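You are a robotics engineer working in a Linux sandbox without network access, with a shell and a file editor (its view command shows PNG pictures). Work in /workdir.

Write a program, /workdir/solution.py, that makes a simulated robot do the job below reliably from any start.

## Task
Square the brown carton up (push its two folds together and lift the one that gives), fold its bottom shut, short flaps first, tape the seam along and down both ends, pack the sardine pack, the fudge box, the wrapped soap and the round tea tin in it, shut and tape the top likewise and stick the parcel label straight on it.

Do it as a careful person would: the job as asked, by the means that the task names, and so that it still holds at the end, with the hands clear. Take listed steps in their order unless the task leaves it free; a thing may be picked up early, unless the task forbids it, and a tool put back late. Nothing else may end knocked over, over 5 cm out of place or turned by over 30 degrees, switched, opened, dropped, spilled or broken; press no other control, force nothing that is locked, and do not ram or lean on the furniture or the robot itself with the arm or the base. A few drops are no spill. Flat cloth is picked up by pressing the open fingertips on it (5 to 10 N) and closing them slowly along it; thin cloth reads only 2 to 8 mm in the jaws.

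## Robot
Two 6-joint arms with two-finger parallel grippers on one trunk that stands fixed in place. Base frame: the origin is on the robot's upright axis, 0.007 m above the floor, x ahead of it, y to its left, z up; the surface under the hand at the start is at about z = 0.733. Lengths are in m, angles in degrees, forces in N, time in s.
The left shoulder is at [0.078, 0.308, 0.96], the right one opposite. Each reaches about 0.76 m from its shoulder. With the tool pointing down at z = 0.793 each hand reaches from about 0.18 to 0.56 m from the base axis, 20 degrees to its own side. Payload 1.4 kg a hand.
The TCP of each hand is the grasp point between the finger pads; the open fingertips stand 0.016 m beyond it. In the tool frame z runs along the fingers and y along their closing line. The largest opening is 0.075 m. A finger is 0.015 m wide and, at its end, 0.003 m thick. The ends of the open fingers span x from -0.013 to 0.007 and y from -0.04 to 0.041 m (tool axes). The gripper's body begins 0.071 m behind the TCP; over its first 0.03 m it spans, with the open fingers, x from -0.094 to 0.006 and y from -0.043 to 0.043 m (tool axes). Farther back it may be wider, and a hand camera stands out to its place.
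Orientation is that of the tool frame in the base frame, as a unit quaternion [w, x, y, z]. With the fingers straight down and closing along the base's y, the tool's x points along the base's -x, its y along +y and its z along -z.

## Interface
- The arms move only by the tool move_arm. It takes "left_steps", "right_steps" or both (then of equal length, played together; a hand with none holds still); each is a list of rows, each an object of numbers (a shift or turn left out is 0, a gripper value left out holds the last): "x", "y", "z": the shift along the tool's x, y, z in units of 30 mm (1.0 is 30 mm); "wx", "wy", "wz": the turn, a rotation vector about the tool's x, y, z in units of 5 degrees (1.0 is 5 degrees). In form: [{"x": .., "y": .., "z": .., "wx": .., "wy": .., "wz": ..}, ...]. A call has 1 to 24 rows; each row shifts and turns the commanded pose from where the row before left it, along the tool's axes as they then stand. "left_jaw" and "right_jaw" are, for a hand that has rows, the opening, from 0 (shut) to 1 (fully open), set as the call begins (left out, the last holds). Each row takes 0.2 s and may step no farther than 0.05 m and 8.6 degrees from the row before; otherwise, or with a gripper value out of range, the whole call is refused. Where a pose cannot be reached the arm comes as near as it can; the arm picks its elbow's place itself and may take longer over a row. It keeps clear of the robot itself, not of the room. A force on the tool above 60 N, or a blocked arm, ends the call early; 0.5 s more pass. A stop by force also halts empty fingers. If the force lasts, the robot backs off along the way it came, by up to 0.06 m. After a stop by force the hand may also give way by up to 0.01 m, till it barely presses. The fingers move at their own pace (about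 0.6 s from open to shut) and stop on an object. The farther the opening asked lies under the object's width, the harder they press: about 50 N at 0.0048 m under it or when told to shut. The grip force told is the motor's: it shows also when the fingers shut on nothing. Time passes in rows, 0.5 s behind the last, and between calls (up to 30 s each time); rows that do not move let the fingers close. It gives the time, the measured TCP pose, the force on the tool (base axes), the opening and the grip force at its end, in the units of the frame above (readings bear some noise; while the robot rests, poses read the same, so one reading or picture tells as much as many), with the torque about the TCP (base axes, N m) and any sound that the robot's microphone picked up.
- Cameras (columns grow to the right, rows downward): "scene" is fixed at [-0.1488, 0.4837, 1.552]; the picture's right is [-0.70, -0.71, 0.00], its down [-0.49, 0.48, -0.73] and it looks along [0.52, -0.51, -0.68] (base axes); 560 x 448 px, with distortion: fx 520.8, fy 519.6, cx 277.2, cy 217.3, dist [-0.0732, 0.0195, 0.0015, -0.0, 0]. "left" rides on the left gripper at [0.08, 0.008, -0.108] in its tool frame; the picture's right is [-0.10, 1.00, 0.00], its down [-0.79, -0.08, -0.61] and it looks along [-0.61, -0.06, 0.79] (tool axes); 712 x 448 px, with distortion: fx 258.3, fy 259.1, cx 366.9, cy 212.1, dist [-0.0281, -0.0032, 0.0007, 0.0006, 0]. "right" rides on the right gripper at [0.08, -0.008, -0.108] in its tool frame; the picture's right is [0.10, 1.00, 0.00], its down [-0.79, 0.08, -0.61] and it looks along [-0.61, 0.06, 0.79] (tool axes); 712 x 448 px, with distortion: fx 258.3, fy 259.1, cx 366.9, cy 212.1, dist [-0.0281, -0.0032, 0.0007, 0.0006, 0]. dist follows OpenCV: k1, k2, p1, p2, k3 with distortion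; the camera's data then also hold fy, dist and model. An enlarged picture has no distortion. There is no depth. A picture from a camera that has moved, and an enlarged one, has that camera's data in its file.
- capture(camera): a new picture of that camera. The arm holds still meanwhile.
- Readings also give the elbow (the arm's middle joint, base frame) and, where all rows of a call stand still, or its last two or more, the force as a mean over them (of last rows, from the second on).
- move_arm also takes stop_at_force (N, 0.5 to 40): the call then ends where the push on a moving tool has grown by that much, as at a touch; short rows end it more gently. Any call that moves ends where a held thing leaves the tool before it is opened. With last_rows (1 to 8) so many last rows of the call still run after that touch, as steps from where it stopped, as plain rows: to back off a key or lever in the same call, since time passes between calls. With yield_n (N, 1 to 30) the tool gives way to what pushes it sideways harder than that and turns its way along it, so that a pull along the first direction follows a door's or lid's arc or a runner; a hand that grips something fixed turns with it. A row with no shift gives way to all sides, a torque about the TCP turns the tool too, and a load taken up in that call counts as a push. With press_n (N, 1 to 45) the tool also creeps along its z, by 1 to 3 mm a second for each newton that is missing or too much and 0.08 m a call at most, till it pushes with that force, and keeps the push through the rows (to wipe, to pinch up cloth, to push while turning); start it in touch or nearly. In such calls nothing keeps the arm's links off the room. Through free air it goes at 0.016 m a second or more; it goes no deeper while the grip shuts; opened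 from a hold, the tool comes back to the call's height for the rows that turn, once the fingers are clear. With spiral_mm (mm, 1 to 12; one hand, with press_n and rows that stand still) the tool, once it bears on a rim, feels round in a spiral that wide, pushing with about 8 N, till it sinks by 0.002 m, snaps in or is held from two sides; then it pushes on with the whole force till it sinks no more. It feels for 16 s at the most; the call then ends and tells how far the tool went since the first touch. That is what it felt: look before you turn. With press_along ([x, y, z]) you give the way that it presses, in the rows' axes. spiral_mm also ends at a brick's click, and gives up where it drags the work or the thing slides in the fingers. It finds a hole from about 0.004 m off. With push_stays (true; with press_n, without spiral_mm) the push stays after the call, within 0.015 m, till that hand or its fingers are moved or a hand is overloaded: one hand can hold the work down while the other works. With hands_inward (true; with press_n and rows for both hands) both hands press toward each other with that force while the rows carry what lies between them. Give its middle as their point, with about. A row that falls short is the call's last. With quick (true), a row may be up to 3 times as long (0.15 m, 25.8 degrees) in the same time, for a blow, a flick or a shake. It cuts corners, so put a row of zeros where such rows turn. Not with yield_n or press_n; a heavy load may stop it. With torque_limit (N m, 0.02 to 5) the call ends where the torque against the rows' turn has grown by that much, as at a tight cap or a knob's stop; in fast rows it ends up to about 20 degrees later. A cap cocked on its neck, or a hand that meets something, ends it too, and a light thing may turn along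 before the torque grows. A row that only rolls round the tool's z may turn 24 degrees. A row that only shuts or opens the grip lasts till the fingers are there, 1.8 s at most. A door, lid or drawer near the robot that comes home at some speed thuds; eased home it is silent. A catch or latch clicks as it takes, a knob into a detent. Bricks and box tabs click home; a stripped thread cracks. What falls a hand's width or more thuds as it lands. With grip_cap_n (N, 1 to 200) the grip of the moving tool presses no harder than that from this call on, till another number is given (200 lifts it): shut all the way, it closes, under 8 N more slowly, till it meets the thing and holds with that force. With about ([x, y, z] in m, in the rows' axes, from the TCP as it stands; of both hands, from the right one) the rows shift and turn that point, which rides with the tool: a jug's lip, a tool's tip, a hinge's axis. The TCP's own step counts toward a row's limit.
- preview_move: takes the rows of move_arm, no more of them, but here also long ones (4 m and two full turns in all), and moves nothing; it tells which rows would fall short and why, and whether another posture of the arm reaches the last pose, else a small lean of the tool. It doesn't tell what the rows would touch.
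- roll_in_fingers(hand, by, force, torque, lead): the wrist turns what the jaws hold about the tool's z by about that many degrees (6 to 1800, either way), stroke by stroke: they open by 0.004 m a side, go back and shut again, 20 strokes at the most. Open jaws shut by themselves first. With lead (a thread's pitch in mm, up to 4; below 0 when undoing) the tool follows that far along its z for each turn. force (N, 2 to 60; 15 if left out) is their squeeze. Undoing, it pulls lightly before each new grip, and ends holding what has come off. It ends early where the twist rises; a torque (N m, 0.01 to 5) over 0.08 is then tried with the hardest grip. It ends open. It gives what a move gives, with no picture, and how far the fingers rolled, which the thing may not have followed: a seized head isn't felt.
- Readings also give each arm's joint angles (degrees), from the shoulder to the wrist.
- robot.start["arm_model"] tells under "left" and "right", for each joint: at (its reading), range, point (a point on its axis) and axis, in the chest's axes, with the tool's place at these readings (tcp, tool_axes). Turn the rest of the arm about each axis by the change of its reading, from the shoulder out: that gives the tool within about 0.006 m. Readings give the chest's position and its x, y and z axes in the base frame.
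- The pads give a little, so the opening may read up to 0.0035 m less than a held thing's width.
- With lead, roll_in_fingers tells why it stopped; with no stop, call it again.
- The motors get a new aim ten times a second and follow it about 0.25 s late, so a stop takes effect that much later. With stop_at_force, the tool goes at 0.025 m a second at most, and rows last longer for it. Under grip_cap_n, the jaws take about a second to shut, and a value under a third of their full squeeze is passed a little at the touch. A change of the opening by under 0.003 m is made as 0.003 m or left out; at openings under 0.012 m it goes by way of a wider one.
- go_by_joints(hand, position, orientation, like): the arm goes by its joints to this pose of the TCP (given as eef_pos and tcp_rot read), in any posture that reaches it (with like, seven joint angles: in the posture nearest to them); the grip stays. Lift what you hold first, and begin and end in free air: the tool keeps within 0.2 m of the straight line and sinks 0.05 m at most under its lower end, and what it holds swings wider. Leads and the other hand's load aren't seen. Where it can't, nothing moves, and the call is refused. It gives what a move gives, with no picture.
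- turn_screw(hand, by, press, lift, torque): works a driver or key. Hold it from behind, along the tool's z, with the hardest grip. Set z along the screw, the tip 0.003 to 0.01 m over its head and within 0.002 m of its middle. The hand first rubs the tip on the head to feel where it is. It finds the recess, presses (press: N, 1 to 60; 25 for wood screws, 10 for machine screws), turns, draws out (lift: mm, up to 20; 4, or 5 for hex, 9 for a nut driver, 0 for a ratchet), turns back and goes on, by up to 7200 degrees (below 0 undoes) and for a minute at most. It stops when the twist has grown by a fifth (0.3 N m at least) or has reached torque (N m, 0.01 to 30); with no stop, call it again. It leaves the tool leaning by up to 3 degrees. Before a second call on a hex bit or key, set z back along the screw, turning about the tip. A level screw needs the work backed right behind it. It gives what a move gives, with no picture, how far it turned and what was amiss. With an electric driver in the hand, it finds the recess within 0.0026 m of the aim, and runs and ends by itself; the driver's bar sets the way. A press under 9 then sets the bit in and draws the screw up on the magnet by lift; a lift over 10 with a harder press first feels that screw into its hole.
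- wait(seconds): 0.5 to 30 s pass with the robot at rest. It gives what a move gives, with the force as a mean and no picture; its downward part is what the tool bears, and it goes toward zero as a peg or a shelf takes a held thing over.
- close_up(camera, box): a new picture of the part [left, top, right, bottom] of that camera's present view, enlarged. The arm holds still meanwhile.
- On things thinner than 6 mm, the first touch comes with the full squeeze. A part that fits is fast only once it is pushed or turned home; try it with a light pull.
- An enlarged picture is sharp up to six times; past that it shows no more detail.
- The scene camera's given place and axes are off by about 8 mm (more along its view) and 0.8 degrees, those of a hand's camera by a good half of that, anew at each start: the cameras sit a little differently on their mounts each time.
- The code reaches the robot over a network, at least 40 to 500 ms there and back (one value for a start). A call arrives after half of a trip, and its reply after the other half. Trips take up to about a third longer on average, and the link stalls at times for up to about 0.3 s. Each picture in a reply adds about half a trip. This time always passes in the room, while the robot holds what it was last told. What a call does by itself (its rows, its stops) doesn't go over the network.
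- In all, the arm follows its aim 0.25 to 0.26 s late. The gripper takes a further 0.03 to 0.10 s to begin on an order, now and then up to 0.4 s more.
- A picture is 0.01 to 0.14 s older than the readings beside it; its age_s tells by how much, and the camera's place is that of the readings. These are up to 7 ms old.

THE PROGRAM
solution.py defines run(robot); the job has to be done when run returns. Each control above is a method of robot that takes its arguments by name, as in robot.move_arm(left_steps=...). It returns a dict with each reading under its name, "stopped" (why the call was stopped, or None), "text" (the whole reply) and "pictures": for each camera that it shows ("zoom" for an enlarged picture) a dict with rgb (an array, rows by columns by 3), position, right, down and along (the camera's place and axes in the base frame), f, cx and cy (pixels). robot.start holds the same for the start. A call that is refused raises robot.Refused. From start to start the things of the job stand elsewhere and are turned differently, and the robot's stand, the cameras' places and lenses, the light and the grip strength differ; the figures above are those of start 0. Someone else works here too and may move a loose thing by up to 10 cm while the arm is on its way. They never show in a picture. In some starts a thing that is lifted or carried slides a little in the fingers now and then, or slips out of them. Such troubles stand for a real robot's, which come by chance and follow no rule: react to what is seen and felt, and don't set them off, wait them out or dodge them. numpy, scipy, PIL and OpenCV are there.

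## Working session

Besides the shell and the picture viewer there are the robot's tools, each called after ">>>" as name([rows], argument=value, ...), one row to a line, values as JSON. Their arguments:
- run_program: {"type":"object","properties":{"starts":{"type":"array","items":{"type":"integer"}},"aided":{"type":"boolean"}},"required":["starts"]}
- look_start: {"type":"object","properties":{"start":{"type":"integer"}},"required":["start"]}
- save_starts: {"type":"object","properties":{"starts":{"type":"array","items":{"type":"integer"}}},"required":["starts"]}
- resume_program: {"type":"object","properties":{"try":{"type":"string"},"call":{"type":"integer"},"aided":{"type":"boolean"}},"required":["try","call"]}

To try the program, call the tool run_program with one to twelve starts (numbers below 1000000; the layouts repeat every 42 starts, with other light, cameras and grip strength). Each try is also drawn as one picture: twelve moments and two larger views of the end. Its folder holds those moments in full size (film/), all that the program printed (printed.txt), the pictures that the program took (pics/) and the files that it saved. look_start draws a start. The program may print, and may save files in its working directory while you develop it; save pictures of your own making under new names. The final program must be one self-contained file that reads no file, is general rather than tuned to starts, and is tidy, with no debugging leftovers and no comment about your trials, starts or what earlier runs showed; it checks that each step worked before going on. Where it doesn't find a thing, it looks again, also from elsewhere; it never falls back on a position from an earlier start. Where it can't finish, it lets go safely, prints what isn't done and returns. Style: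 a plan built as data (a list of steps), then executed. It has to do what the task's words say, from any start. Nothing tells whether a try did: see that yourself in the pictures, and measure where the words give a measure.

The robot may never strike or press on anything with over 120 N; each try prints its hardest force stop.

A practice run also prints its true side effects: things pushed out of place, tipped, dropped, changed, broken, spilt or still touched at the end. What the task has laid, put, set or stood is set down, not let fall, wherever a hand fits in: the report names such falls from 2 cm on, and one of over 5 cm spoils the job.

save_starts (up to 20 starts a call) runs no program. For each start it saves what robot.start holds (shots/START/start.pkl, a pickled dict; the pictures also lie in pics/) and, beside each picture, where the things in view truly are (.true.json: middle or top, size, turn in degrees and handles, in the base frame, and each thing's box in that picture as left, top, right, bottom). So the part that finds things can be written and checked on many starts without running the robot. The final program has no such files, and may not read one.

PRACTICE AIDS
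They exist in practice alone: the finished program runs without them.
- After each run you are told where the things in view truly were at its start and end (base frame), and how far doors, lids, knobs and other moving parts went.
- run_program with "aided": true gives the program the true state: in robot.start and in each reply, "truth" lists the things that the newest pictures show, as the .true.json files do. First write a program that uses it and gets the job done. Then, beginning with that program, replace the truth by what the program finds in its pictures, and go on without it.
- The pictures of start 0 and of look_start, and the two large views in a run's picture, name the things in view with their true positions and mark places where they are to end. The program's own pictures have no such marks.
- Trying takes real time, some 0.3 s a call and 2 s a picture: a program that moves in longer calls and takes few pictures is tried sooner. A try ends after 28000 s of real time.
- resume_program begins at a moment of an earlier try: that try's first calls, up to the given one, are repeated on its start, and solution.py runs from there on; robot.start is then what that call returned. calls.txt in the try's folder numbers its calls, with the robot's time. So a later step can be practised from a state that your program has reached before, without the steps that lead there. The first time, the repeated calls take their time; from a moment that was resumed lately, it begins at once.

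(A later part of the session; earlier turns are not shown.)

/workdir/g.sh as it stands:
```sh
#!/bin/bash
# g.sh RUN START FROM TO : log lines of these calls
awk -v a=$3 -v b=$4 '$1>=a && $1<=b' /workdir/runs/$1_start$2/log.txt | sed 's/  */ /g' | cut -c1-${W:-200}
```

```bash
cd /workdir; grep -E "^(79[0-7]) " runs/130_start59/read.txt | cut -c1-330; cat p/planner.py
```

```text
790 l [264 410 888] q [-66 36 120 82 50 86] F [2 0 1] w 0.0 39 r [384 89 776] q [53 63 54 64 84 -107] F [-8 -10 1] w 48.6 13
791 l [264 410 888] q [-66 36 120 82 50 86] F [2 0 2] w 0.0 39 r [386 89 847] q [53 59 46 76 84 -107] F [0 -1 -5] w 48.6 14
795 l [264 410 888] q [-66 35 120 82 50 86] F [0 0 0] w 0.0 39 r [435 -70 1003] q [35 28 65 78 85 -101] F [0 0 -1] w 22.8 0
from rig import *

# ---------------------------------------------------------------- planning moves

# One moment of a move: a pose for each candidate, the jaws' opening, the solids to keep off,
# those that the fingertips may touch, balls that cover what is held, and the other arm's joints.
Stage = namedtuple("Stage", "poses opening solids touched held other", defaults=((), np.zeros((0, 4)), None))
Choice = namedtuple("Choice", "cost side poses index")

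# A hand's tips, the corners of its body and its camera.
HAND_ENDS = np.vstack([[*TIP, 0], hand_parts(0)[2], hand_parts(0)[4][-1]])


def tool_turns():
    """An even spread of tool orientations, from level to straight down."""
    n = np.arange(160) + 0.5
    z = 0.05 - 1.05 * n / len(n)
    ways = np.c_[np.sqrt(1 - z * z) * np.cos(2.39996 * n), np.sqrt(1 - z * z) * np.sin(2.39996 * n), z]
    return (axes(ways, X)[:, None] @ rot(Z, np.arange(0, 360, 20))).reshape(-1, 3, 3)


ANY_TURN = tool_turns()


def tip_at(point, R):
    """Tool poses that put the fingertips at the point."""
    return pose(point - R @ TIP, R)


def balls_round(solids, frame):
    """Balls that roughly cover solids, in the given frame."""
    balls = []
    for solid in moved(inv(frame), solids):
        r = max(min(solid.half), 0.008)
        inside = np.maximum(np.array(solid.half) - r, 0) * (1 if solid.sides == 4 else 0.8)
        centres = grid(*[np.linspace(-h, h, int(2 * h / (r + 0.025)) + 2) if h > 0.005 else [0] for h in inside])
        balls.append(np.c_[apply(solid.pose, centres), np.full(len(centres), r)])
    return np.concatenate(balls)


def viewpoints(side, target, distances, elevations):
    """Tool poses whose camera sees the target just beyond the fingertips."""
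    far, around, down, roll = grid(distances, range(0, 360, 15), elevations, range(0, 360, 20)).T
    looking = rot(Z, around) @ rot(Y, down + 90)
    return pose(target - far[:, None] * looking[:, :, 2], looking @ rot(Z, roll) @ rot(X, -18)) @ inv(MOUNT[side])


def stacked(stages):
    return np.array(np.broadcast_arrays(*[np.reshape(stage.poses, (-1, 4, 4)) for stage in stages]))


def cheapest(choices):
    return min(choices, key=lambda choice: choice[0])


class Planner(Rig):
    """Knows where the things are, and finds postures and ways that keep off them."""

    def __init__(self, robot):
        super().__init__(robot)
        self.table, self.things, self.mishaps = 0.74, {}, []

    def solids(self, *but):
        """The things' solids. The room under the label's free end counts as one, so that no way leads through the label."""
        things = {name: thing for name, thing in self.things.items() if name not in but}
        shelter = [Solid(things["feeder"].pose @ pose(-0.037 * Z), (*LABEL[:2], 0.036))] if "feeder" in things else []
        return [solid for name, thing in things.items() for solid in shape(name, thing)] + shelter

    def cramp(self, side, Q, stage, room=None):
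        """How much each ball of the arm lacks of its clearance at each joint vector: 0 for nothing, 1 at a touch.

        The robot keeps clear of itself by its readings, so there has to be room by those, too."""
        hand = np.vstack(hand_parts(stage.opening) + [stage.held])
        (centres, radii), as_read = self.arms[side].balls(Q, hand), AS_READ[side].balls(Q - self.arms[side].offsets, hand)[0]
        behind = np.ones(len(radii))
        behind[:len(hand)] = np.r_[TIP[2] - hand[:len(hand) - len(stage.held), 2], np.full(len(stage.held), 0.009)]
        want = np.clip(0.3 * behind, 0.004, 0.022) if room is None else np.full(len(radii), room)
        firm = (behind > 0.01) | (room is not None)
        lack = np.maximum(1 - (centres[..., 2] - radii - self.table - 1.5 * (room or 0)) / want, 0) * firm
        lack = np.maximum(lack, 1.2 - (off_trunk(as_read, radii) - 0.4 * (room or 0) - self.wariness) / 0.024)
        flat = centres.reshape(-1, len(radii), 3)
        middles = flat.mean(0)
        sweep = np.linalg.norm(flat - middles, axis=2).max(0) + radii + want
        for solids, counted in ((stage.solids, True), (stage.touched, firm)):
            for solid in solids:
                near = np.flatnonzero((distance(middles, solid) < sweep) & counted)
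                if len(near):
                    lack[..., near] = np.maximum(lack[..., near], 1 - (distance(centres[..., near, :], solid) - radii[near]) / want[near])
        big = np.flatnonzero((radii > 0.0075) | (behind < 0.005))
        own = big[big < len(hand)]
        upper = carry(self.arms[side].frames(Q)[1], np.outer([0, 0.06, 0.12, 0.18], [0, 0, 1, 0]))
        for others, size in ((upper, 0.045), (SHOULDER[side] + POLE, 0.062)):
            apart = np.linalg.norm(centres[..., own, None, :] - others[..., None, :, :], axis=-1).min(-1) - radii[own] - size
            lack[..., own] = np.maximum(lack[..., own], 1.5 - (apart - self.wariness) / 0.03)
        if stage.other is not None:
            other = OTHER[side]
            theirs = np.vstack(hand_parts(self.opening(other)) + [self.load[other].balls])
            for mine, arm, q in ((centres, self.arms[other], stage.other), (as_read, AS_READ[other], stage.other - self.arms[other].offsets)):
                others, sizes = arm.balls(q, theirs)
                mine, others = mine[..., big, :], np.vstack([others, SHOULDER[other] + POLE])
                reach, sizes = (r + 0.008 * (r > 0.033) for r in (radii[big], np.r_[sizes, [0.056] * len(POLE)]))
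                apart = np.sqrt(np.maximum((mine ** 2).sum(-1)[..., None] + (others ** 2).sum(-1) - 2 * mine @ others.T, 0))
                lack[..., big] = np.maximum(lack[..., big], 1 - ((apart - sizes).min(-1) - reach - self.wariness) / (0.03 + min(room or 0, 0.03)))
        return lack

    def rate(self, side, stages, prefer=0.0, stay=0.01, slack=np.inf):
        """What each candidate costs in reach and clearance; those that cannot come within slack of the best get no cost."""
        Q, margin = self.arms[side].inverse(stacked(stages))
        margin = np.minimum(margin, 84 - np.degrees(np.abs(Q[..., 4]))).min(0)
        cost = prefer + 2 * np.maximum(0, 1 - margin / 20) ** 2 + (12 - margin) * (margin < 2) + stay * ((Q[0] - self.aim[side]) ** 2).sum(-1)
        cost = cost + 10 * (np.abs(np.diff(Q, axis=0)) > 2.2).any((0, 2))
        order, total = np.argsort(cost), np.full(len(cost), np.inf)
        for first in range(0, min(len(order), 1500), 150):
            batch = order[first:first + 150]
            if first and cost[batch[0]] > min(total.min() + slack, cost.min() + 10):
                break
            lack = np.array([self.cramp(side, q[batch], stage).max(-1) for q, stage in zip(Q, stages)])
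            total[batch] = cost[batch] + 4 * lack.max(0) ** 2
            if total[batch].min() == total.min():  #D
                n = total[batch].argmin()  #D
                self.why = (side, round(total.min(), 2), "margin", round(margin[batch[n]]), "lack", lack[:, n].round(1), "q", np.degrees(Q[0, batch[n]]).round())  #D
        return total

    def choose(self, side, stages, prefer=0.0, stay=0.01):
        """The candidate that is best within reach and clear of things at all stages; rather not one that passes where the step has gone wrong before."""
        poses = stacked(stages)
        shunned = sum((np.exp(-(((poses - hands[side]) / [0.5, 0.5, 0.5, 0.04]) ** 2).sum((2, 3)).min(0)) for hands in self.mishaps), np.zeros(poses.shape[1]))
        total = self.rate(side, stages, prefer + shunned, stay, -0.2)
        n = total.argmin()
        WHYS[total[n] - shunned[n]] = self.why  #D
        return Choice(total[n] - shunned[n], side, poses[:, n], n)

    def route(self, side, goal, stage):
        """Joint vectors, a row apart, along a smooth way to the goal that keeps off everything. A heavy load is kept low."""
        start, chance = self.aim[side], np.random.default_rng(int(10 * self.reply["time"]))

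        def ways(bows, count):
            u = (0.5 - 0.5 * np.cos(np.linspace(0, math.pi, count)))[:, None]
            return start + u * (goal - start) + np.hstack([9 * u * (1 - u) ** 3, 16 * (u - u * u) ** 2, 9 * u ** 3 * (1 - u)]) @ bows

        ends = self.cramp(side, np.array([start, goal]), stage, 0.03)
        ends = np.maximum(ends, np.minimum(0.3, ends.max(1, keepdims=True)))
        places = self.arms[side].forward(np.array([start, goal]))[:, :3, 3]

        def costs(bows):
            Q = ways(bows, 26)[:, 1:-1]
            passed = self.arms[side].forward(Q)[..., None, :3, 3] - places
            away, lofty = np.linalg.norm(passed, axis=-1), np.maximum(passed[..., 2].min(-1) - 0.06, 0).max(-1) * (self.load[side].weight > 2)
            lack = np.maximum(self.cramp(side, Q, stage, 0.03) - (ends * np.clip(1.1 - away[..., None] / 0.15, 0, 1)).max(-2), 0).max(-1)
            low = np.minimum(np.maximum(self.arms[side].limits()[0] + 0.1, [-3, -1.3, -1.2, -3, -1.3, -3]), np.minimum(start, goal))
            high = np.maximum(np.minimum(self.arms[side].limits()[1] - 0.1, [3, 3, 3, 3, 1.3, 3]), np.maximum(start, goal))
            beyond = np.maximum(0, np.maximum(low - Q, Q - high)).sum((1, 2))
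            beyond += 10 * np.maximum(0, min(0.06, outreach(start), outreach(goal)) - outreach(Q)).sum(1)
            length = np.linalg.norm(np.diff(Q, axis=1) * [1, 1, 1, 0.5, 0.5, 0.3], axis=2).sum(1)
            return 5 * (lack ** 2).sum(1) + 20 * beyond + 3 * lofty, length, lack.max(1)

        raised = np.array([[0, -0.3, 0, 0.3, 0, 0], [0, 0, -0.3, 0.3, 0, 0], [0, -0.3, -0.1, 0, 0, 0], [0, -0.3, 0.15, 0, 0, 0]])
        bows = np.concatenate([np.zeros((1, 3, 6))] + [raised[:, None] * np.array(shares)[:, None] * size for size in (0.4, 1, 1.8)
                                                       for shares in ((1, 0, 0), (0, 0, 1), (0.8, 0, 0.8))])
        for width in (0.3, 0.2, 0.4, 0.15, 0.3, 0.1, 0.15, 0.07, 0.05, 0.03):
            harm, length, worst = costs(bows)
            order = np.argsort(harm + length)
            best = bows[order[0]]
            if harm[order[0]] < 0.1:
                break
            noise = chance.normal(size=(50, 3, 6)) * width * chance.uniform(0.1, 1, (50, 3, 1))
            bows = np.concatenate([bows[order[:5]], bows[order[np.arange(50) % 5]] * chance.uniform(0.8, 1.1, (50, 1, 1)) + noise])
        if harm[order[0]] > 0.3:  #D
            log("   route", side, "harm", harm[order[0]], "worst", worst[order[0]], "ends", ends, "length", length[order[0]])  #D
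        if worst[order[0]] > 0.9:
            raise Failed(f"the {side} arm has no free way")
        Q = ways(best, 100)
        far, turned = gap(self.arms[side].forward(Q[:-1]), self.arms[side].forward(Q[1:]))
        rows = np.r_[0, np.cumsum(np.max([far / 0.04, turned / 7, np.abs(np.diff(Q, axis=0)).max(1) / 0.17], 0))]
        at = np.linspace(0, rows[-1], int(rows[-1]) + 2)[1:]
        return np.transpose([np.interp(np.r_[at[:-1], rows[-1] - min(0.3, 0.3 * rows[-1]), rows[-1]], rows, column) for column in Q.T])

    def go(self, side, goal, opening=None, but=()):
        """Take a hand through free air to a pose."""
        widest = max(self.opening(side), opening or 0)
        stage = Stage(goal, widest, self.solids(*but), (), self.load[side].balls, self.joints(OTHER[side]))
        self.bias[side] = np.zeros(6)
        self.play({side: self.route(side, self.arms[side].inverse(goal)[0], stage)}, jaws=None if opening is None else {side: opening})
        if not self.load[side].weight:
            self.learn_friction(side)

    def drawn_back(self, side, start, up):
        """A pose this much higher that the hand can go straight to. It may swing outwards to ease the wrist. A flap that it holds down is no hindrance."""
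        x, y, swing = grid(*[(-0.06, -0.03, 0, 0.03, 0.06)] * 2, (0, 0.15, 0.3)).T
        turns = expm(np.outer(swing, unit(np.cross(start[:3, 3] - SHOULDER[side], Z))))
        goals, balls = tip_at(apply(start, TIP) + np.c_[x, y, 0 * x + up], turns @ start[:3, :3]), np.vstack(hand_parts(self.opening(side))[:2])
        solids = [solid for solid in self.solids() if abs(solid.pose[2, 1]) < 0.6 or (distance(carry(start, balls), solid) - balls[:, 3]).min() > 0.006]
        stages = [Stage(blend(start, goals, share), self.opening(side), (), solids, self.load[side].balls, self.joints(OTHER[side])) for share in (0.3, 0.6, 1)]
        return self.choose(side, stages, 8 * np.hypot(x, y) + 4 * swing).poses[-1]

    def nearness(self, side, Q, points):
        """How near the arm comes to the points, at one joint vector or many."""
        return KDTree(points).query(self.arms[side].balls(Q, HAND_ENDS)[0])[0].min(-1)

    def lookout(self, side, target, far=0.42, aside=0.3, keep_off=None):
        """Take a hand out of the other's way, and away from any points given, to where its camera sees the target."""
        poses = viewpoints(side, target, far * np.array([0.7, 0.85, 1, 1.15, 1.3]), (35, 45, 55, 65, 75))
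        eyes = (poses @ MOUNT[side])[:, :3, 3] - target
        prefer = (30 * (np.linalg.norm(eyes, axis=1) - far) ** 2 + 4 * (unit(eyes)[:, 2] - 0.75) ** 2
                  + 60 * np.maximum(0, aside - SIGN[side] * (poses[:, 1, 3] - target[1])) ** 2
                  + 200 * np.maximum(0, self.table + 0.24 - poses[:, 2, 3]) ** 2 + 200 * np.maximum(0, 0.15 - poses[:, 0, 3]) ** 2
                  + (np.maximum(0, 0.05 - off_trunk(carry(poses, HAND_ENDS), 0.016).min(1)) / 0.02) ** 2)
        Q, margin = self.arms[side].inverse(poses)
        fair = margin > min(0, margin.max() - 5)
        poses, prefer = poses[fair], prefer[fair]
        parts = self.arms[side].balls(Q[fair], hand_parts(0)[3])[0] - target
        prefer += np.maximum(0, 1 - np.linalg.norm(np.cross(parts, unit(self.scene["position"] - target)), axis=2) / 0.2).mean(1) * 3
        if keep_off is not None:
            prefer += (np.maximum(0, 0.2 - self.nearness(side, Q[fair], keep_off)) / 0.04) ** 2
        stage = Stage(poses, OPEN, self.solids(), (), self.load[side].balls, self.joints(OTHER[side]))
        self.go(side, self.choose(side, [stage], prefer, 0.03).poses[0])
```

```bash
cd /workdir; cat p/closer.py
```

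```text
from former import *

# ---------------------------------------------------------------- folding the flaps shut

# What it usually takes at a fingertip to fold a flap, and the most that is tried.
SHORT_FORCES, LONG_FORCES = (3.5, 9), (6.5, 14)

# A long flap keeps the short ones down when it is half shut. Two that are no more than ajar can be pressed shut with one open hand.
HALF_SHUT, AJAR = 50, 40

# The middle of the fingers' slanting backs, in the tool frame.
BACKS = np.array([-0.048, 0, -0.0235])


def spring_back(most):
    """The angle at which a flap comes to rest after it was folded this far."""
    return 0.66 * (most - 12)


def seam_frame(carton):
    """A level frame in the middle of the upper end's shut face, with x along the seam towards the robot's left."""
    along = unit(carton.pose[:3, 0] * [1, 1, 0])
    middle = np.mean([carton_plates(carton)[wall].pose[:3, 3] for wall in WALLS], 0) + (HEIGHT + CARD) / 2 * Z
    return pose(middle, axes(Z, along * np.sign(along @ [-0.5, 0.87, 0])))


def touching(plate, points, turns):
    """Tool poses with the shut tips at points on a plate, backed off till the hand just touches it; and by how far."""
    balls, poses = np.vstack(hand_parts(0)), tip_at(apply(plate.pose, points), turns)
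    local = carry(inv(plate.pose) @ poses, balls)
    over = (np.abs(local[..., 0]) < plate.half[0] + 0.004) & (np.abs(local[..., 2]) < plate.half[2] + 0.006)
    back = np.where(over, plate.half[1] + balls[:, 3] - local[..., 1], 0).max(-1)
    return pose(back[..., None] * plate.pose[:3, 1]) @ poses, back


class Closer(Former):
    """Folds an end of the carton shut."""

    def stroke(self, side, hinge, cartons, turns, spots, prefer, others, swept=()):
        """The best way for a hand to come to a flap and push it through the carton's states, while the other arm takes these postures.

        Of the turns, one is picked for the stroke's second half, and then another to begin with."""
        plates = [carton_plates(carton) for carton in cartons]
        flaps, solids, count = [P.pop(hinge) for P in plates], self.solids("carton"), len(cartons)
        plates[-1].update(enumerate(swept))

        def stages_for(numbers, runs, spots):
            poses, backs = zip(*[touching(flaps[n], spots, R) for n, R in zip(numbers, runs)])
            stages = [Stage(P, 0, solids, list(plates[n].values()), other=others[n]) for n, P in zip(numbers, poses)]
            return stages, (np.array(backs) ** 2).mean(0) / 0.015 ** 2

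        stages, cost = stages_for(range(count // 2 + 1, count), [turns] * count, spots)
        best = self.choose(side, stages, prefer + cost).index
        swing = logm(turns[best].T @ turns)
        near = np.flatnonzero((np.linalg.norm(swing, axis=1) < 1) & (spots == spots[best]).all(1))
        shares = np.clip(1.2 - 1.2 * np.arange(count) / (count // 2 + 1), 0, 1)
        stages, cost = stages_for(range(count), [turns[best] @ expm(share * swing[near]) for share in shares], spots[best])
        outward = flaps[0].pose[:3, 1]
        coming = [Stage(pose(0.03 * outward + 0.05 * Z) @ stages[0].poses, 0, solids + shape("carton", cartons[0]), other=others[0]),
                  stages[0]._replace(poses=pose(0.015 * outward) @ stages[0].poses)]
        return self.choose(side, coming + stages, 0.5 * (prefer[near] + prefer[best]) + cost + (swing[near] ** 2).sum(1))

    def short_strokes(self, carton, end, most):
        """The hands push the short flaps towards each other at their middles, which leaves the carton square and in place."""
        along, plates = seam_frame(carton)[:3, 0], carton_plates(carton)
        hinges = [(wall, end) for wall in sorted(SHORT, key=lambda wall: -plates[wall].pose[:3, 3] @ along)]
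        cartons = [bent(carton, dict(zip(hinges, pair))) for pair in np.linspace([angle(carton, hinge) for hinge in hinges], most, 9)]
        choices, others, spots = [], [None] * 9, np.tile((0.06 - FLAP / 2) * Z, (len(ANY_TURN), 1))
        for side, hinge in zip(SIDES, hinges):
            choices.append(self.stroke(side, hinge, cartons, ANY_TURN, spots, np.zeros(len(spots)), others))
            others = self.arms[side].inverse(choices[-1].poses[2:])[0]
        return hinges, cartons, choices

    def bridge(self, carton, hinge, others):
        """The right hand's way to hold both short flaps down with its fingers' slanting backs, while the left one bends a long flap."""
        S = seam_frame(carton)
        aside = -carton_plates(carton)[hinge[0]].pose[:3, 1]
        lean, twist, off = grid(range(-12, 13, 4), range(-20, 21, 4), (0.014, 0.02, 0.026, 0.032, 0.038)).T
        turns = S[:3, :3] @ rot(Z, 180 + twist) @ rot(X, lean) @ rot(Y, 225)
        down = pose(S[:3, 3] + off[:, None] * aside - 0.001 * Z - turns @ BACKS, turns)
        held = carton_plates(bent(carton, {hinge: HALF_SHUT}))
        stages = [Stage(P, 0, self.solids("carton"), [held[wall, hinge[1]] for wall in LONG], other=q) for q in others for P in (pose(0.1 * Z) @ down, down)]
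        return self.choose("right", stages, (twist / 30) ** 2 + (lean / 25) ** 2)

    def long_bend(self, carton, hinge, waiting=None):
        """How the left hand bends a long flap in its jaws, which doesn't shove the carton as a push would; and the carton then.

        The right hand holds the short flaps down, unless it is waiting in the given posture on the other long flap."""
        carton = bent(carton, {(wall, hinge[1]): 90 for wall in SHORT})
        cartons = [bent(carton, {hinge: a}) for a in (*np.linspace(angle(carton, hinge), HALF_SHUT, 3), HALF_SHUT + 21)]
        if flap_angles(carton, LONG, hinge[1]).max() > 20:
            pinch = self.pinch_for("left", hinge, cartons, [waiting] * 5, slip_out=True)
            return ([], carton) if angle(carton, hinge) > (AJAR if pinch.cost > DOABLE else HALF_SHUT + 15) else ([pinch], cartons[-1])
        waiting = self.arms["right"].inverse(self.bridge(carton, hinge, [None]).poses[1])[0]
        pinch = self.pinch_for("left", hinge, cartons, [waiting] * 4, slip_out=True)
        return [pinch, self.bridge(carton, hinge, self.arms["left"].inverse(pinch.poses[[1, 3]])[0])], cartons[-1]

    def long_stroke(self, carton, hinge, other=None):
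        """The right tip's way to shut a bent long flap, leaving room for the other one to follow; and the carton's states."""
        cartons, along = [bent(carton, {hinge: a}) for a in np.linspace(angle(carton, hinge), 91, 3)], seam_frame(carton)[:3, 0]
        turns, off = np.tile(ANY_TURN, (3, 1, 1)), np.repeat([0.01, -0.015, -0.04], len(ANY_TURN))
        spots = np.outer(off * np.sign(carton_plates(carton)[hinge].pose[:3, 0] @ along), X) + (0.064 - FLAP / 2) * Z
        prefer, facing = 8 * np.maximum(0, 0.4 - turns[:, :, 2] @ along) ** 2 + ((off + 0.02) / 0.05) ** 2, (LONG[hinge[0] == LONG[0]], hinge[1])
        swept = [carton_plates(bent(carton, {facing: a}))[facing] for a in (35, 55, 75) if a > angle(carton, facing)]
        return self.stroke("right", hinge, cartons, turns, spots, prefer, [other, None, None], swept), cartons

    def long_cost(self, carton, hinges):
        """What it costs to fold the long flaps in this order. One that is bent already should come first.

        Else the far one should: folded last, it catches on the left hand, which drags an empty carton along."""
        drags = carton_plates(carton)[hinges[0][0]].pose[0, 1] < 0 and not self.packed
        cost, waiting = max(0, angle(carton, hinges[1]) - angle(carton, hinges[0]) - 5) / 2 + 4 * drags, None
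        for hinge in hinges:
            choices, carton = self.long_bend(carton, hinge, waiting)
            stroke, (*_, carton) = self.long_stroke(carton, hinge)
            cost, waiting = cost + sum(choice.cost for choice in choices + [stroke]), self.arms["right"].inverse(stroke.poses[-1])[0]
        return cost

    def push_flaps(self, hinges, cartons, ways):
        """Take the hands along their ways, a pose for each state of the carton, and push as hard as their flaps need.

        Short flaps wedge between the long ones if the carton isn't quite square; they square it when the push is taken off."""
        hinges, short = dict(zip(ways, hinges)), hinges[0][0] in SHORT
        force, most = SHORT_FORCES if short else LONG_FORCES
        for n, carton in enumerate(cartons[1:], 1):
            inward = {side: -carton_plates(carton)[hinge].pose[:3, 1] for side, hinge in hinges.items()}
            for _ in range(5):
                self.creep({side: way[n] for side, way in ways.items()}, 0.005, 2, 6, inward, speed=0.06, push={side: force * inward[side] for side in ways})
                behind = np.mean([self.lag(side) @ inward[side] for side in ways])
                log("     push", n, force, [(mm(self.lag(k)), self.effort(k).round()) for k in ways])  #D
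                force = np.clip(force + 200 * behind, 2, most)
                if short and behind > 0.004:
                    self.ease(*ways)
                if behind < (0.003 if carton is cartons[-1] else 0.008):
                    rest = {hinge: max(spring_back(angle(carton, hinge)), angle(self.carton, hinge)) for hinge in hinges.values()}
                    self.things["carton"] = bent(self.carton, rest)
                    break
            if n % 2 == (len(cartons) - 1) % 2:  #D
                self.shoot("scene", corners(shape("carton", carton)))  #D
                peek("truth", ([round(angle(carton, h)) for h in hinges.values()]))  #D
            if behind > 0.015:
                self.move({side: way[n::-1] for side, way in ways.items()})
                raise Failed("a flap does not give")

    def bend(self, hinge, most, rest):
        """Take a flap in the jaws, bend it to an angle, and let it go at the one that it springs back to."""
        carton = self.carton
        cartons = [bent(carton, {hinge: a}) for a in (*np.interp((0, 0.44, 0.74, 1), (0, 1), (angle(carton, hinge), most)), rest)]
        choice = cheapest(self.pinch_for(side, hinge, cartons) for side in SIDES)
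        side = choice.side
        log("   bend", hinge, most, why(choice))  #D
        self.make_way(choice)
        self.pinch(carton, [choice])
        self.move({side: choice.poses[2]}, 0.07, push={side: -0.4 * Z})
        log("     bending", mm(self.lag(side)), self.effort(side).round(), mm(self.opening(side)))  #D
        if np.linalg.norm(self.lag(side)) > 0.03:
            self.move({side: choice.poses[1]}, 0.07)
            raise Failed("a flap is jammed")
        self.creep({side: choice.poses[3:5]}, 0.003, 2, 4, speed=0.07, push={side: -Z})
        self.wait(2)
        self.shoot("scene")  #D
        peek("truth", (mm(self.lag(side)), self.effort(side).round()))  #D
        self.move({side: choice.poses[5]}, 0.07)
        self.things["carton"] = cartons[-1]
        self.let_go([choice])
        self.watch()

    def spread(self, walls, end, most):
        """Bend those of these flaps back that lean into the carton by more than so much."""
        for hinge in [(wall, end) for wall in walls] * 2:
            if angle(self.carton, hinge) > most:
                self.bend(hinge, -min(50, 22 + angle(self.carton, hinge)), -4)

    def crease_short(self, attempt, end):
        """Bend the short flaps in between the long ones, held in the jaws: a push on them would shove or flatten the carton."""
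        bends = flap_angles(self.watch(), SHORT, end)
        if bends.min() < 22:
            self.spread(LONG, end, 5 if attempt else 8)
            if bends.max() < 15 and end == "bottom" and abs(angle(self.carton, "corner") - 90) > 7:
                self.square(attempt)
        for wall in SHORT:
            if angle(self.carton, (wall, end)) < 24:
                self.bend((wall, end), 57, 33)
        if flap_angles(self.carton, SHORT, end).min() < 22:
            raise Failed("a short flap did not stay bent")

    def fold_short(self, attempt, end):
        """Fold the short flaps in, and on beyond shut, so that they spring back as little as may be."""
        carton = self.watch()
        if flap_angles(carton, SHORT, end).min() < 62:
            hinges, cartons, choices = self.short_strokes(carton, end, 132 if end == "bottom" else 116)
            log("   short", why(*choices))  #D
            self.come_to(choices)
            self.check_still(carton)
            self.move({c.side: c.poses[1] for c in choices})
            self.creep({c.side: c.poses[2] for c in choices}, 0.003, 2, 4, speed=0.06)
            self.push_flaps(hinges, cartons, {c.side: c.poses[2:] for c in choices})
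            self.wait(2)
            back = [n for n, c in enumerate(cartons, 2) if angle(c, hinges[0]) > 90][::-1]
            self.move({c.side: [*c.poses[back], self.drawn_back(c.side, c.poses[back[-1]], 0.11)] for c in choices})
            self.step_back()
            if flap_angles(self.watch(), SHORT, end).min() < 60 - 3 * attempt:
                raise Failed("the short flaps sprang back too far")

    def let_rise(self, hinge):
        """Take the right tip off a long flap, along the way on which that springs back."""
        rise = np.array([(0.002, 0.017), (0.009, 0.033), (0.02, 0.05)]) @ [carton_plates(self.carton)[hinge[0]].pose[:3, 1], Z]
        self.bias["right"] = np.zeros(6)
        self.move({"right": self.hand("right")}, rest=1)
        self.move({"right": pose(rise) @ self.hand("right")}, 0.06)
        self.things["carton"] = bent(self.carton, {hinge: spring_back(90)})
        self.move({"right": self.drawn_back("right", self.hand("right"), 0.04)})

    def shut_long(self, hinge, held):
        """Fold a long flap, and leave the right tip on it. That tip may be holding the other one down at first."""
        carton = self.carton
        choices, after = self.long_bend(carton, hinge, held and self.joints("right"))
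        log("   long", hinge, why(*choices))  #D
        if choices:
            pinch = choices[0]
            if not held:
                self.make_way(pinch)
            self.pinch(carton, [pinch])
            for bridge in choices[1:]:
                self.come_to([bridge])
                self.creep({"right": bridge.poses[1]}, 0.003, 3, 5, speed=0.07, push={"right": -2 * Z})
                self.creep({"left": pinch.poses[2:4]}, 0.004, 2, 5, speed=0.05, push={"left": -5 * Z})
                self.move({"right": bridge.poses[0]})
            self.creep({"left": pinch.poses[2 * len(choices):5]}, 0.004, 2, 5, speed=0.05, push={"left": -5 * Z})
            self.shoot("scene", corners(shape("carton", carton)))  #D
            peek("truth", ("bent", mm(self.opening("left")), mm(self.lag("left")), self.effort("left").round()))  #D
            self.things["carton"] = after
        if held:
            self.let_rise(held)
        if angle(self.watch(free=()), hinge) < angle(after, hinge) - 14:
            raise Failed("a long flap did not bend")
        stroke, cartons = self.long_stroke(self.carton, hinge, self.joints("left"))
        self.come_to([stroke])
        self.move({"right": stroke.poses[1]})
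        self.creep({"right": stroke.poses[2]}, 0.003, 2, 4, speed=0.06)
        if choices:
            self.move({"right": stroke.poses[2]}, rest=1, push={"right": -7 * Z})
            self.release("left", LOOSE)
            self.move({"left": self.hand("left") @ inv(pinch.poses[-2]) @ pinch.poses[-1]})
        self.push_flaps([hinge], cartons, {"right": stroke.poses[2:]})
        self.move({"right": stroke.poses[-1]}, rest=4, push={"right": -9 * Z})
        self.things["carton"] = cartons[-1]._replace(pose=self.watch(cartons[-1], free=()).pose)

    def fold_long(self, attempt, end):
        """Fold the long flaps over the short ones."""
        carton = self.watch()
        if flap_angles(carton, LONG, end).min() < AJAR:
            first, second = min(([(wall, end) for wall in walls] for walls in (LONG, LONG[::-1])), key=lambda hinges: self.long_cost(carton, hinges))
            self.shut_long(first, None)
            self.shut_long(second, first)
            self.let_rise(second)
            self.step_back()
            if flap_angles(self.watch(), LONG, end).min() < AJAR:
                raise Failed("the long flaps sprang back too far")
```

```bash
cd /workdir; W=210 ./g.sh 130 72 280 600 | grep -v "^[0-9]* (\[" | sed 's/top \[[^]]*\]//g; s/ERR.*//' | head -90; cat p/turner.py
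```

```text
283 seen carton 0.85/0.85 174 [431 -217 135] yaw 115 roll -180 pitch 0 c 90  bot [1 1 0 2] 
287 seen carton 0.85/0.85 177 [433 -220 135] yaw 116 roll 180 pitch 0 c 92  bot [1 1 0 1] 
295 seen carton 0.76/0.76 533 [432 -224 136] yaw 116 roll 180 pitch 0 c 92  bot [0 -2 -0 2] 
295 STEP 5 square | sim 571 wall 651 cpu 64
301 seen carton 0.76/0.76 529 [432 -224 136] yaw 116 roll 180 pitch 0 c 92  bot [-0 -2 -0 2] 
301 bend (left bottom) 57 ((right 4.21 margin 21 lack [0 0 0.2 0.9 1 0.6 0] q [30 1 -0 60 -1 3]))
307 seen carton 0.82/0.82 492 [432 -223 136] yaw 116 roll 180 pitch 0 c 92  bot [0 -3 -1 2] 
311 bending [-4 0 -2] [-0 -0 1] 3
322 seen carton 0.76/0.76 498 [433 -222 137] yaw 118 roll 180 pitch 0 c 90  bot [31 -3 0 4] 
322 bend (right bottom) 57 ((right 5.93 margin 13 lack [0 0 0 0.5 1.2 0.3 0] q [-9 24 -28 70 18 -33]))
328 seen carton 0.77/0.77 516 [431 -223 137] yaw 118 roll 180 pitch 0 c 91  bot [31 -3 0 5] 
332 bending [-1 -4 -1] [1 -1 0] 3
343 seen carton 0.77/0.77 558 [434 -221 136] yaw 120 roll 180 pitch 0 c 88  bot [31 -2 31 4] 
343 STEP 6 crease_short | sim 655 wall 743 cpu 79
349 seen carton 0.78/0.78 556 [435 -221 136] yaw 120 roll 180 pitch 0 c 88  bot [31 -2 30 4] 
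349 shift -1.53 0 -1.53
349 STEP 7 set_handy | sim 655 wall 756 cpu 83
355 seen carton 0.78/0.78 558 [435 -220 136] yaw 120 roll 180 pitch 0 c 88  bot [31 -2 31 4] 
355 short ((l 0.8) (r 1))
362 seen carton 0.82/0.82 576 [434 -220 137] yaw 120 roll 180 pitch 0 c 88  bot [31 -1 31 2] 
366 push 1 3.5 (([-1 3 3] [0 -1 -1]) ([3 -2 7] [-2 2 -0]))
367 push 2 2.41 (([-1 -3 -1] [1 -2 -2]) ([-2 5 -4] [-1 2 -3]))
369 (57 56) TRUE [435 -224 141] yaw 121 roll 180 pitch 0 c 88  bot [55 -1 51 0]
371 push 3 3.24 (([1 -3 -2] [1 -2 -4]) ([-3 6 -2] [-2 3 -2]))
373 push 4 3.93 (([-1 -4 3] [0 -1 -4]) ([-3 6 -4] [-2 3 -3]))
374 (82 81) TRUE [436 -224 141] yaw 121 roll 180 pitch 0 c 88  bot [90 -1 81 -0]
375 push 5 4.16 (([2 -3 10] [-1 1 -2]) ([0 -2 -5] [-1 1 -4]))
376 push 6 3.67 (([1 -5 10] [-1 1 -2]) ([-0 1 -5] [-0 1 -3]))
377 (107 107) TRUE [432 -215 141] yaw 121 roll 180 pitch 0 c 88  bot [121 -1 108 -0]
379 push 7 3.09 (([1 -5 8] [-1 2 -1]) ([-1 2 -3] [-1 1 -3]))
381 push 8 2.31 (([3 -3 5] [-1 2 -1]) ([3 -4 -2] [0 -1 -1]))
382 (132 132) TRUE [432 -215 140] yaw 121 roll -180 pitch 0 c 87  bot [136 -1 133 -0]
389 seen carton 0.74/0.74 517 [436 -223 136] yaw 121 roll -180 pitch 0 c 88  bot [81 -1 79 -0] 
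389 STEP 8 fold_short | sim 728 wall 823 cpu 93
395 seen carton 0.75/0.75 497 [436 -223 136] yaw 121 roll -180 pitch 0 c 88  bot [81 -1 79 -1] 
395 long (back bottom) ((left 2.57 margin 24 lack [0 0 0 0.1 0.6 0] q [-39 18 6 -2 -19 6]) (right 9.15 margin 4 lack [0.1 1.3 0.1 1.3] q [-4 26 -12 80 46 68]))
400 seen carton 0.83/0.83 396 [438 -222 138] yaw 120 roll 180 pitch 0 c 88  bot [80 -1 79 -0] 
403 FAILED fold_long the right hand lacks reach or room (fold_long:254 shut_long:225 come_to:182)
406 at failure TRUE [435 -216 141] yaw 120 roll 180 pitch 0 c 88  bot [82 -0 79 -0]
418 seen carton 0.72/0.72 575 [438 -221 136] yaw 120 roll 180 pitch 0 c 88  bot [81 -1 79 1] 
424 seen carton 0.72/0.72 576 [438 -221 136] yaw 120 roll 180 pitch 0 c 88  bot [81 -1 79 1] 
424 shift -1.31 0 -1.31
424 STEP 7 set_handy | sim 778 wall 900 cpu 113
430 seen carton 0.72/0.72 576 [438 -221 135] yaw 120 roll 180 pitch 0 c 88  bot [81 -1 79 1] 
430 STEP 8 fold_short | sim 778 wall 914 cpu 117
436 seen carton 0.72/0.72 577 [438 -221 135] yaw 120 roll 180 pitch 0 c 88  bot [81 -1 79 1] 
436 long (back bottom) ((left 3.69 margin 24 lack [0 0 0 0.2 0.6 0] q [-38 18 5 -2 -21 6]) (right 9.79 margin 5 lack [0.2 1.4 0.2 1.4] q [-4 26 -12 79 46 70]))
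442 seen carton 0.79/0.79 470 [438 -221 137] yaw 120 roll -180 pitch 0 c 88  bot [81 -0 79 -0] 
445 FAILED fold_long the right hand lacks reach or room (fold_long:254 shut_long:225 come_to:182)
448 at failure TRUE [437 -214 141] yaw 120 roll 180 pitch 0 c 88  bot [81 -0 79 -0]
460 seen carton 0.75/0.75 506 [438 -220 137] yaw 119 roll 180 pitch 0 c 89  bot [80 -1 79 1] 
466 seen carton 0.74/0.74 506 [438 -220 137] yaw 119 roll -180 pitch 0 c 89  bot [80 -1 79 1] 
466 shift -1.52 0 -1.52
466 STEP 7 set_handy | sim 852 wall 991 cpu 137
472 seen carton 0.74/0.74 506 [438 -220 137] yaw 119 roll 180 pitch 0 c 89  bot [80 -1 78 1] 
472 STEP 8 fold_short | sim 852 wall 1000 cpu 141
478 seen carton 0.74/0.74 504 [438 -220 137] yaw 119 roll -180 pitch 0 c 89  bot [80 -1 79 1] 
478 long (back bottom) ((left 4.57 margin 23 lack [0 0 0 0.1 0.6 0] q [-38 18 5 -1 -21 7]) (right 9.66 margin 6 lack [0.2 1.4 0.2 1.4] q [-4 26 -11 77 46 71]))
484 seen carton 0.83/0.83 368 [439 -219 138] yaw 120 roll -180 pitch 0 c 88  bot [80 0 79 1] 
487 FAILED fold_long the right hand lacks reach or room (fold_long:254 shut_long:225 come_to:182)
490 at failure TRUE [437 -214 141] yaw 120 roll -180 pitch 0 c 88  bot [81 -0 79 -0]
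503 seen carton 0.74/0.74 494 [440 -220 137] yaw 118 roll -180 pitch 0 c 89  bot [80 -0 79 1] 
509 seen carton 0.74/0.74 491 [440 -221 138] yaw 118 roll -180 pitch 0 c 89  bot [80 -0 79 1] 
509 shift -1.68 0 -1.68
509 STEP 7 set_handy | sim 932 wall 1070 cpu 161
515 seen carton 0.74/0.74 491 [440 -221 138] yaw 118 roll -180 pitch 0 c 89  bot [80 -0 79 1] 
515 STEP 8 fold_short | sim 932 wall 1080 cpu 164
521 seen carton 0.74/0.74 490 [440 -221 138] yaw 118 roll -180 pitch 0 c 89  bot [80 -0 79 1] 
521 long (back bottom) ((left 5.43 margin 23 lack [0 0 0 0.1 0.6 0] q [-37 19 3 -0 -24 8]) (right 7.54 margin 2 lack [0.1 1.2 0.1 1.2] q [-4 28 -15 81 45 74]))
527 seen carton 0.82/0.82 364 [441 -220 140] yaw 118 roll -180 pitch 0 c 89  bot [80 1 79 -0] 
539 (bent 3 [-1 -3 1] [-1 0 -5]) TRUE [437 -214 141] yaw 118 roll 180 pitch 0 c 89  bot [88 72 89 -1]
542 seen carton 0.86/0.86 259 [437 -216 140] yaw 118 roll 180 pitch 0 c 89  bot [86 70 88 1] 
552 push 1 6.5 (([2 -0 9] [-2 -1 -4]))
553 push 2 4.59 (([-0 -2 -2] [-0 -0 -5]))
554 (91) TRUE [434 -216 141] yaw 119 roll -180 pitch 0 c 89  bot [90 90 90 -1]
558 seen carton 0.83/0.83 349 [436 -223 140] yaw 118 roll 180 pitch 0 c 89  bot [89 88 89 0] 
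558 long (front bottom) ((l 1.4))
564 seen carton 0.85/0.85 343 [436 -221 139] yaw 119 roll -180 pitch 0 c 89  bot [88 90 88 -1] 
570 (bent 3 [-2 -0 -0] [0 -1 -4]) TRUE [435 -215 140] yaw 118 roll 180 pitch 0 c 89  bot [90 90 90 71]
571 FAILED fold_long the right arm cannot go that way (fold_long:255 shut_long:234 let_rise:210 move:181)
574 at failure TRUE [435 -215 140] yaw 118 roll 180 pitch 0 c 89  bot [90 88 90 71]
587 seen carton 0.67/0.67 371 [318 -275 139] yaw 61 roll 180 pitch 0 c 86  bot [87 64 89 39] 
593 seen carton 0.71/0.71 371 [312 -283 139] yaw 61 roll -180 pitch 0 c 89  bot [86 64 86 40] 
593 shift 19.6 0 0 ((l 0) (r 1.5)) [409 -198] 116 0
600 seen carton 0.79/0.79 334 [314 -283 139] yaw 61 roll 180 pitch 0 c 89  bot [87 53 87 38] 
from closer import *

# ---------------------------------------------------------------- moving the carton between both hands

CLAMP = 11

# Held at this point of its short walls, the carton swings open end up and hangs aslant. It needs this height to swing.
PIVOT, SWING = np.array([0, 0.022, 0.039]), 0.172


class Turner(Closer):
    """Moves the carton, once its folded flaps have stiffened it, clamped between the shut fingertips."""

    def clamp_for(self, cartons, pivot):
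        """The best way for both hands to press on the short walls, at this point of them, while the carton goes through these states."""
        solids, choices, others = self.solids("carton"), [], ()
        for side in SIDES:
            normals = [SIGN[side] * seam_frame(carton)[:3, 0] for carton in cartons]
            facing = normals[0] @ ANY_TURN
            stages = []
            for carton, normal in zip(cartons, normals):
                turns = rot(Z, heading(normal) - heading(normals[0])) @ ANY_TURN
                poses = tip_at(apply(carton.pose, pivot) + (LENGTH + CARD) / 2 * normal, turns) @ pose(np.tanh(8 * facing) * [0.008, 0.003, 0])
                stages.append(Stage(poses, 0, solids, shape("carton", carton)))
            before, after = (Stage(pose(0.045 * normals[n]) @ stages[n].poses, 0, solids + stages[n].touched) for n in (0, -1))
            stages = [before, *stages, after]
            stages[:len(others)] = [stage._replace(other=q) for stage, q in zip(stages, others)]
            choices.append(self.choose(side, stages, 3 * (facing[:, 2] + 0.75) ** 2 + 4 * np.maximum(0, np.abs(facing[:, 0]) - 0.6)))
            others = self.arms[side].inverse(choices[-1].poses)[0]
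        return choices

    def slide(self, goals):
        """Slide the clamped carton over the table. The hands stay as far apart as they are, and push onward against its friction."""
        ends = {side: apply(goal, TIP) for side, goal in goals.items()}
        span, wanted = self.point("left") - self.point("right"), ends["left"] - ends["right"]
        inward = (np.linalg.norm(span) * unit(wanted) - wanted) / 2
        push = {side: np.tanh((ends[side] + SIGN[side] * inward - self.point(side)) / 0.01) - SIGN[side] * (CLAMP + 2) * unit(span) for side in SIDES}
        self.creep({side: pose(SIGN[side] * inward) @ goal for side, goal in goals.items()}, 0.005, 3, 6, speed=0.05, rest=3, push=push)

    def clamp_through(self, cartons, choices):
        """Clamp the carton, take it through its states, and let it go."""
        self.come_to(choices)
        self.check_still(cartons[0], 0.008)
        self.creep({c.side: blend(c.poses[0], c.poses[1], np.array([0.75])) for c in choices}, 0.003, 2, 4, speed=0.06)
        self.move({c.side: c.poses[1] for c in choices}, GENTLY)
        for n, carton in enumerate(cartons):
            along, goals = seam_frame(carton)[:3, 0], {c.side: c.poses[n + 1] for c in choices}
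            if n and self.packed:
                self.slide(goals)
            else:
                self.load = {side: Load(weight=(0 < n < len(cartons) - 1) * CARTON_WEIGHT / 2) for side in SIDES}
                self.creep(goals, 0.006, 1 + (n > 0), 4, speed=0.05, rest=3, push={side: -SIGN[side] * CLAMP * along for side in SIDES})
            self.things["carton"] = carton
            self.shoot("scene")  #D
            peek("truth", (mm(carton.pose[:3, 3] - self.table * Z), [(mm(self.lag(s)), self.effort(s).round()) for s in SIDES]))  #D
            if np.linalg.norm(self.point("left") - self.point("right")) < LENGTH - 0.025:
                raise Failed("the carton slipped from between the hands")
        self.ease(*SIDES)
        self.move({c.side: c.poses[-1] for c in choices}, 0.06)
        self.step_back()

    def shift(self, carton, places, costs, further_cost=lambda there: 0):
        """Move the carton by the best of these poses, the first of which leaves it in place. Packed, it is slid; else it is lifted."""
        def plan(n):
            if n == 0:
                return further_cost(carton), ([], [])
            goal = places[n] @ carton.pose
            way = blend(carton.pose, goal, np.array([0.5])) if self.packed else pose(0.012 * Z) @ blend(carton.pose, goal, np.array([0, 1]))
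            cartons = [carton._replace(pose=P) for P in (carton.pose, *way, goal)]
            further = further_cost(cartons[-1])
            if further > staying:
                return np.inf, None
            choices = self.clamp_for(cartons, -0.005 * Z if self.packed else np.sign(goal[2, 2]) * 0.012 * Z)
            return max(FAIR, *(c.cost for c in choices)) - FAIR + further, (cartons, choices)

        staying = further_cost(carton) + max(0, costs[0])
        cartons, choices = cheapest_of(costs, plan)[1] or ([], [])
        log("   shift", costs[0], further_cost(carton), costs.min(), *((why(*choices), mm(cartons[-1].pose[:2, 3]), heading(cartons[-1].pose[:3, 0]), further_cost(cartons[-1])) if cartons else ()))  #D
        if cartons:
            self.clamp_through(cartons, choices)
            far, turned = gap(self.watch().pose, cartons[-1].pose)
            if far > 0.02 or turned > 4.5 or further_cost(self.carton) > further_cost(cartons[-1]) + 1.5:
                raise Failed("the carton is not where it was put")

    def set_handy(self, attempt, slack=0.6, yaw=FOLDING, **options):
        """Move the carton to where the hands can best work on it, with its length at this heading, unless that gains no more than the slack."""
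        carton = self.watch()
        places, cost = self.work_spots([carton], yaw, 0.0125)
        cost[0] -= slack + attempt ** 2
        self.shift(carton, places, cost, **options)

    def turn_over(self, attempt):
        """Lift the carton by its open end, so that it swings round, and set it down on its taped bottom."""
        carton = self.watch()
        if carton.pose[2, 2] > 0.9:
            return
        upright = resting(carton._replace(pose=ground(carton.pose, 0)), self.table)
        places, cost = self.work_spots([upright])

        def plan(n):
            goal, way = places[n // 2] @ upright.pose, (1, -1)[n % 2]
            pivot, edge = PIVOT * [1, way, 1], np.array([0, -way * (WIDTH + CARD) / 2, -(HEIGHT + CARD) / 2])
            landing = goal @ pose(edge, rot(X, way * np.array([38, 26, 13, 0]))) @ pose(-edge)
            swings = pose([*apply(carton.pose, pivot)[:2], self.table + SWING], upright.pose[:3, :3] @ rot(X, way * np.array([32, -10, 80, 120]))) @ pose(-pivot)
            cartons = [carton._replace(pose=P) for P in (carton.pose, swings[0], pose(0.02 * Z) @ landing[0], *landing)]
            choices = self.clamp_for(cartons, pivot)
            room = self.crowding(np.r_[swings, landing], shape("carton", carton._replace(pose=pose())), self.solids("carton"), 0.025, 1).max()
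            return room + sum(c.cost for c in choices), (cartons, choices)

        cost, (cartons, choices) = cheapest_of(np.repeat(cost, 2) + np.random.default_rng(attempt).uniform(0, 0.3, 2 * len(cost)), plan, 10)
        log("   turn", cost, why(*choices), mm(cartons[-1].pose[:2, 3]), heading(cartons[-1].pose[:3, 0]))  #D
        self.clamp_through(cartons, choices)
        if self.find_carton().pose[2, 2] < 0.9:
            raise Failed("the carton did not land on its bottom")
```

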